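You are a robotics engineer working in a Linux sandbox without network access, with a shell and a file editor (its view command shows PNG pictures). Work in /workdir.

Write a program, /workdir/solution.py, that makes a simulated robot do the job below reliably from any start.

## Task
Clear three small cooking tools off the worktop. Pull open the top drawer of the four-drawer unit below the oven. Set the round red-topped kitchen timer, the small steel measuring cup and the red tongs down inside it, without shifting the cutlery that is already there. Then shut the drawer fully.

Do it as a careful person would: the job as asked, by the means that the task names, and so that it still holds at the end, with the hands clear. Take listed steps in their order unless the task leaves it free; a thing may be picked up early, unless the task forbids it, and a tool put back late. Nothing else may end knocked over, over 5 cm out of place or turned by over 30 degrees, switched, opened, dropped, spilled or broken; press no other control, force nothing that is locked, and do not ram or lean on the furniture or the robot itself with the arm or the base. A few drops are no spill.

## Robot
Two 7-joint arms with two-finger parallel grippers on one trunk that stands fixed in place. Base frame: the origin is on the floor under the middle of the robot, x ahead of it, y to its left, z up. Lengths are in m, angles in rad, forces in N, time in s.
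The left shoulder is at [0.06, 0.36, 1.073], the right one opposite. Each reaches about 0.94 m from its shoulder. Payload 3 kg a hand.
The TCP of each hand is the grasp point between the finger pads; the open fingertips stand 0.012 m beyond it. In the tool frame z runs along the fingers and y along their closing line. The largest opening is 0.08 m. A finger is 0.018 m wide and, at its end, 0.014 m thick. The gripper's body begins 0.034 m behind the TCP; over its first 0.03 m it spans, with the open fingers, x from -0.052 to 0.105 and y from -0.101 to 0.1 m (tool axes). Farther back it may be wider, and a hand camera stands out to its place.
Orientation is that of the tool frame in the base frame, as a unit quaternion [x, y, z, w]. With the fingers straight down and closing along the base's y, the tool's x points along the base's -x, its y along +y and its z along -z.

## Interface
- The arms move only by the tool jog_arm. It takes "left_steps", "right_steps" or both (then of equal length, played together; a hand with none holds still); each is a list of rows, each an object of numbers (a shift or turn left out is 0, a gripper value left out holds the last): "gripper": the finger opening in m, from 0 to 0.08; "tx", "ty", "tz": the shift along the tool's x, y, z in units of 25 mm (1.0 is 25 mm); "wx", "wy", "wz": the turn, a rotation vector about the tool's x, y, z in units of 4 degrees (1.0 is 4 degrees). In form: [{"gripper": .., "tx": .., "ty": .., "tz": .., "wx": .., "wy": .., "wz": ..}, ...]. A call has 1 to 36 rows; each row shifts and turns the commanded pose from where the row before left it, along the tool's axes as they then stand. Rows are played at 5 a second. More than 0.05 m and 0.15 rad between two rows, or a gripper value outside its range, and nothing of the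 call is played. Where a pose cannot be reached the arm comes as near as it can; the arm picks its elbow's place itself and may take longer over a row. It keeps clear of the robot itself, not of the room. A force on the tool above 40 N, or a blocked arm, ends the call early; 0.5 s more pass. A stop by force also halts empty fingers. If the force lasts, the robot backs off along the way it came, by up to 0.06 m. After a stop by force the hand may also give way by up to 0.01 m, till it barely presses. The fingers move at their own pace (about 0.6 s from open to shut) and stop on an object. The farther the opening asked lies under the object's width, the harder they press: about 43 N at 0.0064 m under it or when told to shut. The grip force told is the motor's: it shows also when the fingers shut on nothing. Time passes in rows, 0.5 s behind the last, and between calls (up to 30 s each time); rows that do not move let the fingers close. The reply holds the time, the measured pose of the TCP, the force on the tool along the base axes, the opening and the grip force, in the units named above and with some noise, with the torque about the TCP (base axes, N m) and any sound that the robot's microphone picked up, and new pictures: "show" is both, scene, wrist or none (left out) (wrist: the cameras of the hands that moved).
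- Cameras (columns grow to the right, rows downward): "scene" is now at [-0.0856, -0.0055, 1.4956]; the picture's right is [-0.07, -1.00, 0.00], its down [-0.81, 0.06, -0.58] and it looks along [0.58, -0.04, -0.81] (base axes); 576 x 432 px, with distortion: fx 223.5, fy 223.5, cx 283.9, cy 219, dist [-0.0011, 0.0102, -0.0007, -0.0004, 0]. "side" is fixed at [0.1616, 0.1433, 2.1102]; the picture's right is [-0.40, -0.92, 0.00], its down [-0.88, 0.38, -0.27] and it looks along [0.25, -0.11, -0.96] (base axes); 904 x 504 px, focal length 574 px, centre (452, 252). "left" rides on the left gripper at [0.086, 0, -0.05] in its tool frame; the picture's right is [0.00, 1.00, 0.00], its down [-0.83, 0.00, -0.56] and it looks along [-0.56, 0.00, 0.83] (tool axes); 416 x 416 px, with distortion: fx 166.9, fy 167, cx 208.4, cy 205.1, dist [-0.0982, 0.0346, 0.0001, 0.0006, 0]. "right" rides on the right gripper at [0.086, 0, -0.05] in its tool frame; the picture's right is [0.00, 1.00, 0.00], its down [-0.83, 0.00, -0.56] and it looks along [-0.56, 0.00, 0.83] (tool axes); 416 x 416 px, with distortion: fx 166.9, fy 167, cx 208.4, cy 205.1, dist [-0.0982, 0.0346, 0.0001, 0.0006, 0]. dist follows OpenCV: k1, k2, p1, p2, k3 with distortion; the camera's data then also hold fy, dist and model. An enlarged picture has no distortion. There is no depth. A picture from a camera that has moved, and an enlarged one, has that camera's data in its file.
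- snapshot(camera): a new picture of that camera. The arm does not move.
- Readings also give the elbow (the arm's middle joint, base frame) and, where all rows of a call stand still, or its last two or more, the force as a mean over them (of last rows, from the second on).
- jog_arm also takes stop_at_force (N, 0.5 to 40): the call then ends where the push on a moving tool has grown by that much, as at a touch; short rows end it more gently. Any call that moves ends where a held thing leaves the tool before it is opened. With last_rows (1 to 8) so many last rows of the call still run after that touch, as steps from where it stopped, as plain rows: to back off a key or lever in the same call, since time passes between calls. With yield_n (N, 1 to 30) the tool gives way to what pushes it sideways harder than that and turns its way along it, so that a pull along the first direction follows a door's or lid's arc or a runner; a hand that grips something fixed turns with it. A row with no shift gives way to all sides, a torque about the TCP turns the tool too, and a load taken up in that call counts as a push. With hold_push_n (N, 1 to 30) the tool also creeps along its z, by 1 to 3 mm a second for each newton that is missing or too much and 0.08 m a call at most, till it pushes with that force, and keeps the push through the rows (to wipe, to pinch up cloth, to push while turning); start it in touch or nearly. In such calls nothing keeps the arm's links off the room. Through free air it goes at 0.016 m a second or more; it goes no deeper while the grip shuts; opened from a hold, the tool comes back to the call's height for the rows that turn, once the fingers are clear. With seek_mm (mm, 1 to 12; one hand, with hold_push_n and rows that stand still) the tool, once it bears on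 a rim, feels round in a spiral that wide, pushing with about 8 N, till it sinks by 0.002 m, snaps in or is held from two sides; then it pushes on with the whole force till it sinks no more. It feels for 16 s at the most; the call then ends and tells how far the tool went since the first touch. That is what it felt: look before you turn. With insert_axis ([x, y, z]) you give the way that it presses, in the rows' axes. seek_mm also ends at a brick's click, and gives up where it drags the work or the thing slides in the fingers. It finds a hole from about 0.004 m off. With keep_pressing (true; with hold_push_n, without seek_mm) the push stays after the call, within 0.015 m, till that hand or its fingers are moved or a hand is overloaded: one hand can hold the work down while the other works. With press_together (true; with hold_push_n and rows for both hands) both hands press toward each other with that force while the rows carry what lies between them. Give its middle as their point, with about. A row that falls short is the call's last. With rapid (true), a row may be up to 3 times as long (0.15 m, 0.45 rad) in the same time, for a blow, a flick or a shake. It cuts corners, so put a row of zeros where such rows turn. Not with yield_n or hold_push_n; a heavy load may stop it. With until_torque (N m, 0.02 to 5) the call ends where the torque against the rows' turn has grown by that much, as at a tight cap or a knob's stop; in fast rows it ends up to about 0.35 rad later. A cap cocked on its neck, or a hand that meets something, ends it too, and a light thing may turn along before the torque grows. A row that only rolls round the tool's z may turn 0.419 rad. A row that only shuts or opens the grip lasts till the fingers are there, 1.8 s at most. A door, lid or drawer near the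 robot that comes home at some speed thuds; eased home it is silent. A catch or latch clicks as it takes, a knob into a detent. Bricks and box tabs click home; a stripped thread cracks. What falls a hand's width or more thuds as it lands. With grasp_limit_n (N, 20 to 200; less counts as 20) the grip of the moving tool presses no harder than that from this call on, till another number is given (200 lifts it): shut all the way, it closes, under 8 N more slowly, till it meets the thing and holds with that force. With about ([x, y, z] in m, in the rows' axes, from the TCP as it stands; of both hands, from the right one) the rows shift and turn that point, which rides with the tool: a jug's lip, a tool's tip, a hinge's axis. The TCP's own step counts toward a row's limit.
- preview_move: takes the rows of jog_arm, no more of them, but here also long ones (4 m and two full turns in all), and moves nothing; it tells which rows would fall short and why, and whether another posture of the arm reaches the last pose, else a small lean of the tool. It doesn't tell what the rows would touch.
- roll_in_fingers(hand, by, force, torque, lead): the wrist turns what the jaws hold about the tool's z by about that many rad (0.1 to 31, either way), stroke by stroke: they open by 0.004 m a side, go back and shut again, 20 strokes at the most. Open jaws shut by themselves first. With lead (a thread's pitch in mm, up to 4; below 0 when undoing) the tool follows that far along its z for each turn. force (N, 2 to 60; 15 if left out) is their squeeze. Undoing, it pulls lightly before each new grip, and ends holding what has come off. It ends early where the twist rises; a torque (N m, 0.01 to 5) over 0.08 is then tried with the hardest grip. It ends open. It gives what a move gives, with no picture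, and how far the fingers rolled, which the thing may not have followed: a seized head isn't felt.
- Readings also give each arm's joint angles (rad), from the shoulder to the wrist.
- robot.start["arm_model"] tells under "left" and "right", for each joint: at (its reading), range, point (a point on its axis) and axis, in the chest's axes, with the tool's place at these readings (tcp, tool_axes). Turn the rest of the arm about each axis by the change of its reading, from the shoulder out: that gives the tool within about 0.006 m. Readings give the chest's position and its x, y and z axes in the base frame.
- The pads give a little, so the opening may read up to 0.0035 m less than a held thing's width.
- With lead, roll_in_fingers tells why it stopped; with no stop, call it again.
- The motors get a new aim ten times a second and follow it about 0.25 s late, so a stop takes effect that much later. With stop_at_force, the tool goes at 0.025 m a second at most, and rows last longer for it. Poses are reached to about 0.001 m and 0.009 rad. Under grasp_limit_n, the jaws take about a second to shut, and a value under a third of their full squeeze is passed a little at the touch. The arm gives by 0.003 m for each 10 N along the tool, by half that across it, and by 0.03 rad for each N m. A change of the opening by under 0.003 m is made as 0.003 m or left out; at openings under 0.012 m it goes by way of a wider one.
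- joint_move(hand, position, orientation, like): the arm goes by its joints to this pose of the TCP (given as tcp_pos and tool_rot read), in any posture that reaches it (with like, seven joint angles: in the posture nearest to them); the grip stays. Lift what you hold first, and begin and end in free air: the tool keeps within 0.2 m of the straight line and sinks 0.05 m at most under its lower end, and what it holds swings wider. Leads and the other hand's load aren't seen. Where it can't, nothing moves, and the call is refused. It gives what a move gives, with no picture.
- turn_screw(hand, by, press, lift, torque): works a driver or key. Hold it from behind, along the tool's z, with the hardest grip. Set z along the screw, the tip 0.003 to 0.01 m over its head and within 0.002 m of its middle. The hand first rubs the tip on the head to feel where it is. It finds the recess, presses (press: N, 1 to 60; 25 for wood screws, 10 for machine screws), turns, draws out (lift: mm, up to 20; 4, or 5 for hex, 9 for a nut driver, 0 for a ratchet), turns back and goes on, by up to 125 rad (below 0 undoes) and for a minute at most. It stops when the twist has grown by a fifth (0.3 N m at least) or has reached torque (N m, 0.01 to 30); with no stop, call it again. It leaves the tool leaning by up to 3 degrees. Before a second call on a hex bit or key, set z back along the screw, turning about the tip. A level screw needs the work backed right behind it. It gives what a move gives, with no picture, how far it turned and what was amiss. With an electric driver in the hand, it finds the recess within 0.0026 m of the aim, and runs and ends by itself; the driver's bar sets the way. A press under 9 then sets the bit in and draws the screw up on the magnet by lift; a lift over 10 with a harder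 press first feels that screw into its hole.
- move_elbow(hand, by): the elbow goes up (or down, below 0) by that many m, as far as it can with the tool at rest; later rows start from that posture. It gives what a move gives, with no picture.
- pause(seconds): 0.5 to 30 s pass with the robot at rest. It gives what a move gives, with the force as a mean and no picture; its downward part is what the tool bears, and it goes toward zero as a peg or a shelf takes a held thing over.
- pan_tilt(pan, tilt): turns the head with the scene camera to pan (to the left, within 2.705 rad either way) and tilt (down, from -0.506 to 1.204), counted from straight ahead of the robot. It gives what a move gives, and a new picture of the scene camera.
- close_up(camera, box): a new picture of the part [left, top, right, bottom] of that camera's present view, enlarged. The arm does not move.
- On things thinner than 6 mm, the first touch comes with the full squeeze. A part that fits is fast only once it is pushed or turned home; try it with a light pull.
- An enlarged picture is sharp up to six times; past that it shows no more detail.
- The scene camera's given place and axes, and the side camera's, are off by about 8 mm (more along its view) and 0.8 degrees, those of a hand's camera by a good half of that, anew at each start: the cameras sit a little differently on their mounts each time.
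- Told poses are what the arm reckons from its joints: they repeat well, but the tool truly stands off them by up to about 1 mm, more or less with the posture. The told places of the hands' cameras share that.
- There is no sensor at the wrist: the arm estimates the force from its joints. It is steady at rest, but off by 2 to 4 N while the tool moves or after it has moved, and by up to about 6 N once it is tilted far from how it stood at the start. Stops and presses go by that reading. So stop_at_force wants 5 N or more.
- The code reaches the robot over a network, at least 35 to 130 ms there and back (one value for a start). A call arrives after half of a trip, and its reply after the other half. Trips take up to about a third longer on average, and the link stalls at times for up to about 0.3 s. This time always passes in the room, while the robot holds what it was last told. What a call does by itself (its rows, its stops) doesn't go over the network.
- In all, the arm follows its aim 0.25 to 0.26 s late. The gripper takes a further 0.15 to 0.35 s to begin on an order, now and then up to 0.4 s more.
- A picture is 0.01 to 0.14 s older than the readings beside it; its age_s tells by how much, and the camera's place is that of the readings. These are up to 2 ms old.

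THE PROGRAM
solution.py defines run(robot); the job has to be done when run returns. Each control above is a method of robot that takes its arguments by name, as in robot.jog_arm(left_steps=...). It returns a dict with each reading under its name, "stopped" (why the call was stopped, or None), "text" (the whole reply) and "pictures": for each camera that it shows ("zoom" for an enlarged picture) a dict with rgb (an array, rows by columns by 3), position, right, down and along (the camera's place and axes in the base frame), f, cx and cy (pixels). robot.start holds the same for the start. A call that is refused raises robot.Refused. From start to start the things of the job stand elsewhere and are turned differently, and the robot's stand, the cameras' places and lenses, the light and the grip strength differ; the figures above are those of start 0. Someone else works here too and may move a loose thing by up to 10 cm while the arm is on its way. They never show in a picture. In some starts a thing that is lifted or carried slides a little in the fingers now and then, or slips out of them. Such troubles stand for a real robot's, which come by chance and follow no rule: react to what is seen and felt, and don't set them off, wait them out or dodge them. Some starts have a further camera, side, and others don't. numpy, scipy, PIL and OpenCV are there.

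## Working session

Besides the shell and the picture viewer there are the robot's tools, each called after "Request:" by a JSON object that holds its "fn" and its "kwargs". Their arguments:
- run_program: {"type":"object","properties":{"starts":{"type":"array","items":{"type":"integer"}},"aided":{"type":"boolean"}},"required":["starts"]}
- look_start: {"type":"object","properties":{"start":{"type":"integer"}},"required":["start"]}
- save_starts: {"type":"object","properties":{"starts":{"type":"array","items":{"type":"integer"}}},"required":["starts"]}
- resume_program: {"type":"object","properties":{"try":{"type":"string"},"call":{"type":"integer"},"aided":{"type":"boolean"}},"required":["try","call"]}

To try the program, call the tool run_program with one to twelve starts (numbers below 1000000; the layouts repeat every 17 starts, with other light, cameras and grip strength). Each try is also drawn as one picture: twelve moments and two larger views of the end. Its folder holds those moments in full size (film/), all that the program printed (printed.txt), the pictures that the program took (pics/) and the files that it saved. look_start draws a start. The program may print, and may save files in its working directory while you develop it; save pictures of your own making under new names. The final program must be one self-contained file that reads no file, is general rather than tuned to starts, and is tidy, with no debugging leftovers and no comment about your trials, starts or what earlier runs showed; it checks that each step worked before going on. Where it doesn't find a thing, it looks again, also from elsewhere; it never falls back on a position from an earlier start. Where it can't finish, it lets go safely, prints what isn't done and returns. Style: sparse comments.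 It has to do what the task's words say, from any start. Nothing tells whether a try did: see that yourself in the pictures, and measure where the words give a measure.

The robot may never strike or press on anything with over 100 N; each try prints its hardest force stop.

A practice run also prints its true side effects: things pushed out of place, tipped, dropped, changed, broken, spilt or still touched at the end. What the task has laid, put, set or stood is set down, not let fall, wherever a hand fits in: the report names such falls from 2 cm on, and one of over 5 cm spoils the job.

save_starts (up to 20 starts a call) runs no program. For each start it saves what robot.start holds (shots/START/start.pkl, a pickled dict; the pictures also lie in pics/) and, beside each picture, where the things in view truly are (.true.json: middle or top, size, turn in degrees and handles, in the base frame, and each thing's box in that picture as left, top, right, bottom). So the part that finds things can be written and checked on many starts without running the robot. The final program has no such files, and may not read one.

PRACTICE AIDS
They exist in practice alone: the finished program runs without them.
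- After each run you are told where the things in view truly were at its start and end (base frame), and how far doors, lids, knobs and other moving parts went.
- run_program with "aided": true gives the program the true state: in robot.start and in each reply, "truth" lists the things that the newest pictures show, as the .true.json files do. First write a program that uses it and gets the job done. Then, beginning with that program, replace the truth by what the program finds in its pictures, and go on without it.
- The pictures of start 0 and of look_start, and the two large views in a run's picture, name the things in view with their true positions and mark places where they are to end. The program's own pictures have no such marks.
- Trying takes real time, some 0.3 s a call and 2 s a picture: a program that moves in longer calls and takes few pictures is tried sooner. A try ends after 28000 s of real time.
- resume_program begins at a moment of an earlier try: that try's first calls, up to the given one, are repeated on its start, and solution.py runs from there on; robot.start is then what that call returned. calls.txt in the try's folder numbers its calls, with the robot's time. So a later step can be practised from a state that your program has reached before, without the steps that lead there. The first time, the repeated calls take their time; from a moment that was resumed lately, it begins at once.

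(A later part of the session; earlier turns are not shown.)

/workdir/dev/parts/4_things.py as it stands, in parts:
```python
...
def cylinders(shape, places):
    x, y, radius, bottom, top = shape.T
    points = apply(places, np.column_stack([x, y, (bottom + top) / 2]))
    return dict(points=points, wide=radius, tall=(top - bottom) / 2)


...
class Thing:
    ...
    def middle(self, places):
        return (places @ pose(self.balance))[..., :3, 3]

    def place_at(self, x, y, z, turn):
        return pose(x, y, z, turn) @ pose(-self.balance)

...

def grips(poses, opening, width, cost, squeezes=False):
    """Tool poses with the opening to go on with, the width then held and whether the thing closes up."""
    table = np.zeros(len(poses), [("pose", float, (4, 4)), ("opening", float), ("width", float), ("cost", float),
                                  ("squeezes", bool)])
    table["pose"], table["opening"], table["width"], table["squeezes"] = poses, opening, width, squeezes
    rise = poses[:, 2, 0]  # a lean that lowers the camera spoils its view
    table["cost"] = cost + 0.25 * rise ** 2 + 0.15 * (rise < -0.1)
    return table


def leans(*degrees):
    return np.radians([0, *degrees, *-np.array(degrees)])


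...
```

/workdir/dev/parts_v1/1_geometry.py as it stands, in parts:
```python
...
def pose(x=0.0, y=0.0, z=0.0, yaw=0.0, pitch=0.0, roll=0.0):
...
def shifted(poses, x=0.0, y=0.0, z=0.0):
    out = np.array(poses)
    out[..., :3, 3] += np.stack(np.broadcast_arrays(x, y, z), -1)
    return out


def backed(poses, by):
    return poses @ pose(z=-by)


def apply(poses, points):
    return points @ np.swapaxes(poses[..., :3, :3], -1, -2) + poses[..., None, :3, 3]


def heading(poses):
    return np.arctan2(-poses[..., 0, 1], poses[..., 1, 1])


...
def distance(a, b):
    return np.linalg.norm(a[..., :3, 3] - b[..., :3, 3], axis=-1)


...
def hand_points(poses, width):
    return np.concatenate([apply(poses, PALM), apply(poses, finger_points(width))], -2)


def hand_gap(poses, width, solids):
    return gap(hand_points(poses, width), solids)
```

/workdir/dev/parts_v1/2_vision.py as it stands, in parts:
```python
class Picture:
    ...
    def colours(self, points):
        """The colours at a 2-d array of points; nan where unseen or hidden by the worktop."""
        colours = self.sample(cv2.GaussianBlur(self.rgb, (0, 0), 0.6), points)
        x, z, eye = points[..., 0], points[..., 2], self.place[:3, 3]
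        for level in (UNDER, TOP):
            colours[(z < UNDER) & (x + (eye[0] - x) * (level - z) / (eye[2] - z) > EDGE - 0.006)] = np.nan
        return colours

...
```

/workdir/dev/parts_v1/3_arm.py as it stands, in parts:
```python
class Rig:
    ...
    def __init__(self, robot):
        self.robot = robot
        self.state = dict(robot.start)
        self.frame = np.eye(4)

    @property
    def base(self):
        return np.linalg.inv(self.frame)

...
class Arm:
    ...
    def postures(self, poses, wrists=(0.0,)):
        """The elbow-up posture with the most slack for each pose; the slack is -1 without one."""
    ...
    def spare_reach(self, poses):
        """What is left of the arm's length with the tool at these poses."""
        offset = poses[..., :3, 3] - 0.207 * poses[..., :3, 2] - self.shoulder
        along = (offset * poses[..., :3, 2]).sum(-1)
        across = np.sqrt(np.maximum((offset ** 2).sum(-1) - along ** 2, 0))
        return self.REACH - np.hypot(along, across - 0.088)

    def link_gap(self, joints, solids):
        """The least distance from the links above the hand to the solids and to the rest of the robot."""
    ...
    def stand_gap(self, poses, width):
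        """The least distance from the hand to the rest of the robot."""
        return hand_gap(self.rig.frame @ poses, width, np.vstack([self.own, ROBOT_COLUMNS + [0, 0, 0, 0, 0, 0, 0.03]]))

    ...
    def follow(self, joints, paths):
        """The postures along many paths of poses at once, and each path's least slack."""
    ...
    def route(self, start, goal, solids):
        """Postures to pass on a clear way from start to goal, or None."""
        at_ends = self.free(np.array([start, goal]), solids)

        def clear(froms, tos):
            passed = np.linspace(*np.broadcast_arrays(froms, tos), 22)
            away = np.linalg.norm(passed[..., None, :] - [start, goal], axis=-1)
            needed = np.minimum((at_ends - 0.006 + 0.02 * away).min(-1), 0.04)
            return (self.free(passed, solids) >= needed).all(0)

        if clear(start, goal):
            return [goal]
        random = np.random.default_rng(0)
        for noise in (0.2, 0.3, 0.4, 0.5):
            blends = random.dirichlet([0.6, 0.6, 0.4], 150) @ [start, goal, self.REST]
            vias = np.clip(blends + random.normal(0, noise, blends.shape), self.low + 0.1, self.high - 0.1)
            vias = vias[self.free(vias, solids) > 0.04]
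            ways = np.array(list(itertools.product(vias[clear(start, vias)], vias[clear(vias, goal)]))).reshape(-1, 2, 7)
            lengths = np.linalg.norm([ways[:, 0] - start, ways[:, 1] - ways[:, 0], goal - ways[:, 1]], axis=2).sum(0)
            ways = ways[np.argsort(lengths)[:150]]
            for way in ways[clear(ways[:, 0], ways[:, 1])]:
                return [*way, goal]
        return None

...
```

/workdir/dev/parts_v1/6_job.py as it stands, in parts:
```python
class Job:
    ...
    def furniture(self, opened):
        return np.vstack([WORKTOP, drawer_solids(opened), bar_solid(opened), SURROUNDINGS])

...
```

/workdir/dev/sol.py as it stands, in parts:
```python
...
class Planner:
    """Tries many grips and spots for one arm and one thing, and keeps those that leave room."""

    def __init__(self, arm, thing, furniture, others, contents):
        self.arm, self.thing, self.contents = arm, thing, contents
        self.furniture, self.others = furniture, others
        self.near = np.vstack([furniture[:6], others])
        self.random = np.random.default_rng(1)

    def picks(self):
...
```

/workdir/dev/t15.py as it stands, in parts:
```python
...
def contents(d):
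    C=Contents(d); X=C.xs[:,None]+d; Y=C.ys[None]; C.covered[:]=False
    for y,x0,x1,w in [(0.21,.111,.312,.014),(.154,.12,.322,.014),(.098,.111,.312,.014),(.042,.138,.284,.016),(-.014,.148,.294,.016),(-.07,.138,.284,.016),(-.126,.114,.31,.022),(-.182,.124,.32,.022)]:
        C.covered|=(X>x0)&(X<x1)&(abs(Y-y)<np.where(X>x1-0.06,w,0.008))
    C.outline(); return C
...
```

```bash
cd /workdir/dev; cat > parts/5_plan.py <<'EOF'


APPROACH = 0.075
BLOCKED = 10.0
NOTHING = np.zeros((0, 7))


def strain(*shares):
    """The cost of the tightest of some clearances, each given as a share of what is ample."""
    least = np.min(shares, 0)
    return np.where(least > 0.1, 1 - np.sqrt(np.clip(least, 0, 1)), BLOCKED)


@dataclass(eq=False)
class Carry:
    """A way to pick a thing up and set it down in the drawer."""
    arm: Arm
    thing: Thing
    idea: np.ndarray    # the spot's x, y and z, how far the thing is turned, and the number of the grip
    joints: np.ndarray  # the posture in which the hand starts its approach
    high: np.ndarray    # the thing's poses from lifted to over the drawer,
    low: np.ndarray     # from let down into it to over the spot,
    spot: np.ndarray    # and on the spot
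    away: np.ndarray    # the empty hand's poses after that
    cost: float

    @property
    def grip(self):
        return self.thing.grips[int(self.idea[4])]


class Planner:
    """Tries many grips and spots for one arm and one thing, and keeps those that leave room."""

    def __init__(self, arm, thing, furniture, others, contents):
        self.arm, self.thing, self.contents = arm, thing, contents
        self.solids = np.vstack([furniture, others])
        self.near = np.vstack([furniture[:6], others[others[:, 4] < UNDER]])
        self.pick_costs = np.full(len(thing.grips), BLOCKED)
        self.hovers, self.holds = np.zeros((2, len(thing.grips), 7))
        self.rate_picks()

    def rate_picks(self):
        """Each grip's cost where the thing lies, with the postures before and after the approach."""
        arm, thing = self.arm, self.thing
        tools = thing.place @ thing.grips["pose"]
        approach = np.stack([backed(tools, APPROACH * share) for share in (1, 0.6, 0.3, 0)], 1)
        hand, palm = hand_points(approach, thing.grips["opening"][:, None]), apply(tools, PALM)
        room = np.min([gap(hand, self.solids[1:]).min(1), gap(hand, WORKTOP).min(1) + 0.012, gap(palm, WORKTOP)], 0)
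        keep = (gap(palm, thing.solids(thing.place)) > 0) & (room > 0.001) & (arm.spare_reach(approach).min(1) > 0.002)
        if keep.any():
            self.hovers[keep], slack = arm.postures(approach[keep, 0])
            along, later = arm.follow(self.hovers[keep], approach[keep, 1:])
            self.holds[keep] = along[:, -1]
            self.pick_costs[keep] = thing.grips["cost"][keep] + strain(
                room[keep] / 0.012, slack / 0.25, later / 0.25, arm.link_gap(along[:, -1], self.solids) / 0.04)

    def draw(self, level, count=120000):
        """Random ideas with the hand in the open part of the drawer; many lie square to it."""
        random, start = self.arm.rig.random, heading(self.thing.place)
        usable = (self.pick_costs < BLOCKED) & ~(self.thing.grips["squeezes"] & (level > FLOOR))
        if not usable.any():
            return np.zeros((0, 5))
        picks = random.choice(np.flatnonzero(usable), count)
        turns = start + random.uniform(-4.5, 4.5, count)
        square = np.round(turns / np.pi) * np.pi + random.normal(0, 0.05, count)
        turns = np.where(random.random(count) < 0.3, square, turns)
        hands = random.uniform([self.contents.front + 0.03, -INNER_HALF], [-0.01, INNER_HALF], (count, 2))
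        spots = hands - (pose(yaw=turns) @ self.thing.grips["pose"][picks])[:, :2, 3]
        return np.column_stack([spots, np.full(count, level), turns - start, picks])

    def unpack(self, ideas):
        spots = pose(*ideas[:, :3].T, heading(self.thing.place) + ideas[:, 3])
        return spots, self.thing.grips[ideas[:, 4].astype(int)]

    def floor_room(self, spots, grips):
        filled, hollow = (self.contents.gap(**cylinders(s, spots)) for s in (self.thing.shape, self.thing.outline))
        return np.where(spots[:, 2, 3] > FLOOR, 1.0, np.where(grips["squeezes"], filled, hollow))

    def wall_room(self, spots, _):
        return self.thing.gap(spots, self.near)

    def hand_room(self, spots, grips):
        hand = hand_points(spots @ grips["pose"], grips["opening"])
        return np.minimum(gap(hand, self.near), self.contents.gap(hand) + 0.004)

    def rate(self, ideas):
        """The cost of each idea as far as its pick and its spot tell."""
        spots, grips = self.unpack(ideas)
        costs = self.pick_costs[ideas[:, 4].astype(int)] + 0.02 * np.abs(ideas[:, 3])
        costs += strain(self.arm.spare_reach(spots @ grips["pose"]) / 0.012)
        for room, most in ((self.floor_room, 90000), (self.wall_room, 30000), (self.hand_room, 9000)):
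            some, rest = np.split(np.flatnonzero(costs < BLOCKED), [most])
            costs[some] += strain(room(spots[some], grips[some]) / 0.016)
            costs[rest] = BLOCKED
        return costs

    def improve(self, ideas):
        for noise in (0.006, 0.003, 0.0015):
            tries = ideas + self.arm.rig.random.normal(0, noise, (8, *ideas.shape)) * [1, 1, 0, 10, 0]
            tries[0] = ideas
            costs = np.array([self.rate(some) for some in tries])
            ideas = tries[costs.argmin(0), np.arange(len(ideas))]
        return ideas, costs.min(0)

    def ways_in(self, spots, grips):
        """Low ways to over the spots from where the thing can be let down: clear of the worktop's
        edge, and swivelled about the hand if it would not fit otherwise. Also gives those swivels."""
        thing, swivels = self.thing, leans(25, 45, 65)[:, None]
        ends = shifted(spots, z=min(CUTLERY_TOP + 0.022, UNDER - 0.02 - thing.shape[:, 4].max()) - spots[:, 2, 3])
        pivots = pose(*(ends @ grips)[:, :2, 3].T)
        held = np.linalg.inv(pivots) @ ends
        turned = pivots @ pose(yaw=swivels) @ held
        body = cylinders(thing.shape, turned)
        depth = np.maximum((body["points"][..., 0] + body["wide"]).max(-1), apply(turned @ grips, PALM)[..., 0].max(-1))
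        outs = np.maximum(depth - EDGE + 0.016, 0)
        entries = shifted(turned, x=-outs)
        room = np.minimum(thing.gap(entries, self.near), gap(apply(entries @ grips, PALM), self.near))
        best = (np.minimum(room, 0.012) - 0.002 * np.abs(swivels)).argmax(0)
        out, swivel, shares = outs[best, np.arange(len(spots))], swivels[best, 0], np.linspace(1, 0, 5)[:, None]
        return np.swapaxes(pivots @ pose(x=-out * shares, yaw=swivel * shares) @ held, 0, 1), swivel

    def ways_over(self, entries, turns, grips):
        """Level ways to over the entries, above the worktop or the drawer all along and no higher than needed."""
        thing = self.thing
        start, ends = thing.middle(thing.place), thing.middle(entries)
        corner = np.broadcast_to([0.07, min(start[1], 0.17), 0], ends.shape)
        legs = np.vstack([np.linspace(start, corner, 7), np.linspace(corner, ends, 5)[1:]])
        turns = heading(thing.place) + np.linspace(0, turns, len(legs))
        ways = np.swapaxes(thing.place_at(legs[..., 0], legs[..., 1], TOP, turns), 0, 1)
        lifts = np.full(len(ways), 0.085)
        for lift in (0.055, 0.035):
            lifted = shifted(ways[:, 1:], z=lift)
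            room = np.minimum(thing.gap(lifted, self.solids), gap(apply(lifted @ grips[:, None], PALM), self.solids))
            lifts[room.min(1) > 0.02] = lift
        return shifted(ways, z=lifts[:, None]), lifts

    def work_out(self, ideas):
        """The carries that the arm can make of these ideas."""
        arm, thing = self.arm, self.thing
        ideas, costs = self.improve(ideas)
        (spots, grips), picks = self.unpack(ideas), ideas[:, 4].astype(int)
        low, swivels = self.ways_in(spots, grips["pose"])
        high, lifts = self.ways_over(low[:, 0], ideas[:, 3] + swivels, grips["pose"])
        passed = np.concatenate([high, (high[:, -1:] + low[:, :1]) / 2, low], 1)
        tools, last = passed @ grips["pose"][:, None], spots @ grips["pose"]
        away = [backed(last, APPROACH * share) for share in (0.3, 0.6, 1)]
        away = np.stack([*away, shifted(away[-1], z=np.maximum(0.97 - away[-1][:, 2, 3], 0))], 1)
        room = np.min([thing.gap(passed[:, 1:], self.solids).min(1),
                       hand_gap(tools[:, 1:], grips["width"][:, None], self.solids).min(1),
                       hand_gap(away, grips["opening"][:, None], self.solids).min(1)], 0)
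        tools = np.concatenate([tools, last[:, None], away], 1)
        along, slack = arm.follow(self.holds[picks], tools)
        links = np.minimum(arm.link_gap(along, self.solids), arm.stand_gap(tools, 0.08)).min(1)
        costs += strain(room / 0.012, slack / 0.25, links / 0.04) + 2 * (lifts - 0.035)
        costs += 0.7 * distance(low[:, 0], low[:, -1]) - 0.3 * np.minimum(thing.middle(low[:, 0])[:, 0] + 0.1, 0)
        costs += 3 * (ideas[:, 2] > FLOOR)
        return [Carry(arm, thing, ideas[i], self.hovers[picks[i]], high[i], low[i], spots[i], away[i], costs[i])
                for i in np.flatnonzero(costs < BLOCKED)]

    def carries(self, level, earlier, count=60):
        """Good and well spread ways to spots on that level; earlier carries are tried again."""
        known = [carry.idea for carry in earlier if carry.arm is self.arm and carry.idea[2] == level]
        ideas = np.vstack([*known, self.draw(level)])
        if not len(ideas):
            return []
        costs = self.rate(ideas) - 0.5 * (np.arange(len(ideas)) < len(known))
        ideas, found = ideas[self.spread_out(ideas, costs + 0.5)], []
        for first in range(0, min(len(ideas), 9 * count), 3 * count):
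            if len(found) < count:
                found += self.work_out(ideas[first:first + 3 * count])
        ideas, costs = np.array([c.idea for c in found]).reshape(-1, 5), np.array([c.cost for c in found])
        return [found[i] for i in self.spread_out(ideas, costs)[:count]]

    def spread_out(self, ideas, costs):
        """The feasible ideas, cheap ones first, with those put back that repeat a place and turn."""
        order = np.argsort(costs)[:np.count_nonzero(costs < BLOCKED)]
        turns = np.mod(ideas[order, 3], 2 * np.pi) * (len(self.thing.shape) > 1)
        repeats, seen = np.zeros(len(order)), {}
        for i, cell in enumerate(map(tuple, np.floor(np.column_stack([ideas[order, :2], turns]) / [0.03, 0.025, 0.35]))):
            repeats[i] = seen[cell] = seen.get(cell, -1) + 1
        return order[np.argsort(0.25 * repeats + costs[order], kind="stable")]


def clash(earlier, later):
    """For each pair of carries, what the earlier one's thing lying at its spot costs the later one."""
    thing = later[0].thing
    places = np.array([[*carry.low, carry.spot] for carry in later])
    grips = np.array([[carry.grip] for carry in later])
    hands = hand_points(places[:, ::5] @ grips["pose"], grips["opening"])
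    solids = [carry.thing.solids(carry.spot) for carry in earlier]
    return np.array([strain(thing.gap(places, s).min(1) / 0.016, gap(hands, s).min(1) / 0.016) for s in solids])


def best_together(pools):
    """One carry from each pool, to be made in that order, and their joint cost."""
    def laid(values, *axes):
        return np.expand_dims(values, tuple(set(range(len(pools))) - set(axes)))

    total = sum(laid(np.array([carry.cost for carry in pool]), i) for i, pool in enumerate(pools))
    for i, j in itertools.combinations(range(len(pools)), 2):
        total = total + laid(clash(pools[i], pools[j]), i, j)
    return [pool[i] for pool, i in zip(pools, np.unravel_index(total.argmin(), total.shape))], total.min()
EOF
python3 - <<'EOF'
p='/workdir/dev/parts/3_arm.py'; s=open(p).read()
s=s.replace("""        self.frame = np.eye(4)

    @property
    def base""","""        self.frame = np.eye(4)
        self.random = np.random.default_rng(0)

    @property
    def base""")
s=s.replace("        random = np.random.default_rng(0)\n        for noise","        random = self.rig.random\n        for noise")
open(p,'w').write(s)
p='/workdir/dev/parts/2_vision.py'; s=open(p).read()
s=s.replace('''        """The colours at a 2-d array of points; nan where unseen or hidden by the worktop."""''','''        """The colours at a 2-d array of points; nan where unseen, seen at a low angle or hidden by the worktop."""''')
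s=s.replace('''        for level in (UNDER, TOP):
            colours[(z < UNDER)''','''        colours[eye[2] - z < 0.55 * np.hypot(eye[0] - x, eye[1] - points[..., 1])] = np.nan
        for level in (UNDER, TOP):
            colours[(z < UNDER)''')
open(p,'w').write(s)
EOF
```

```text
(no output)
```

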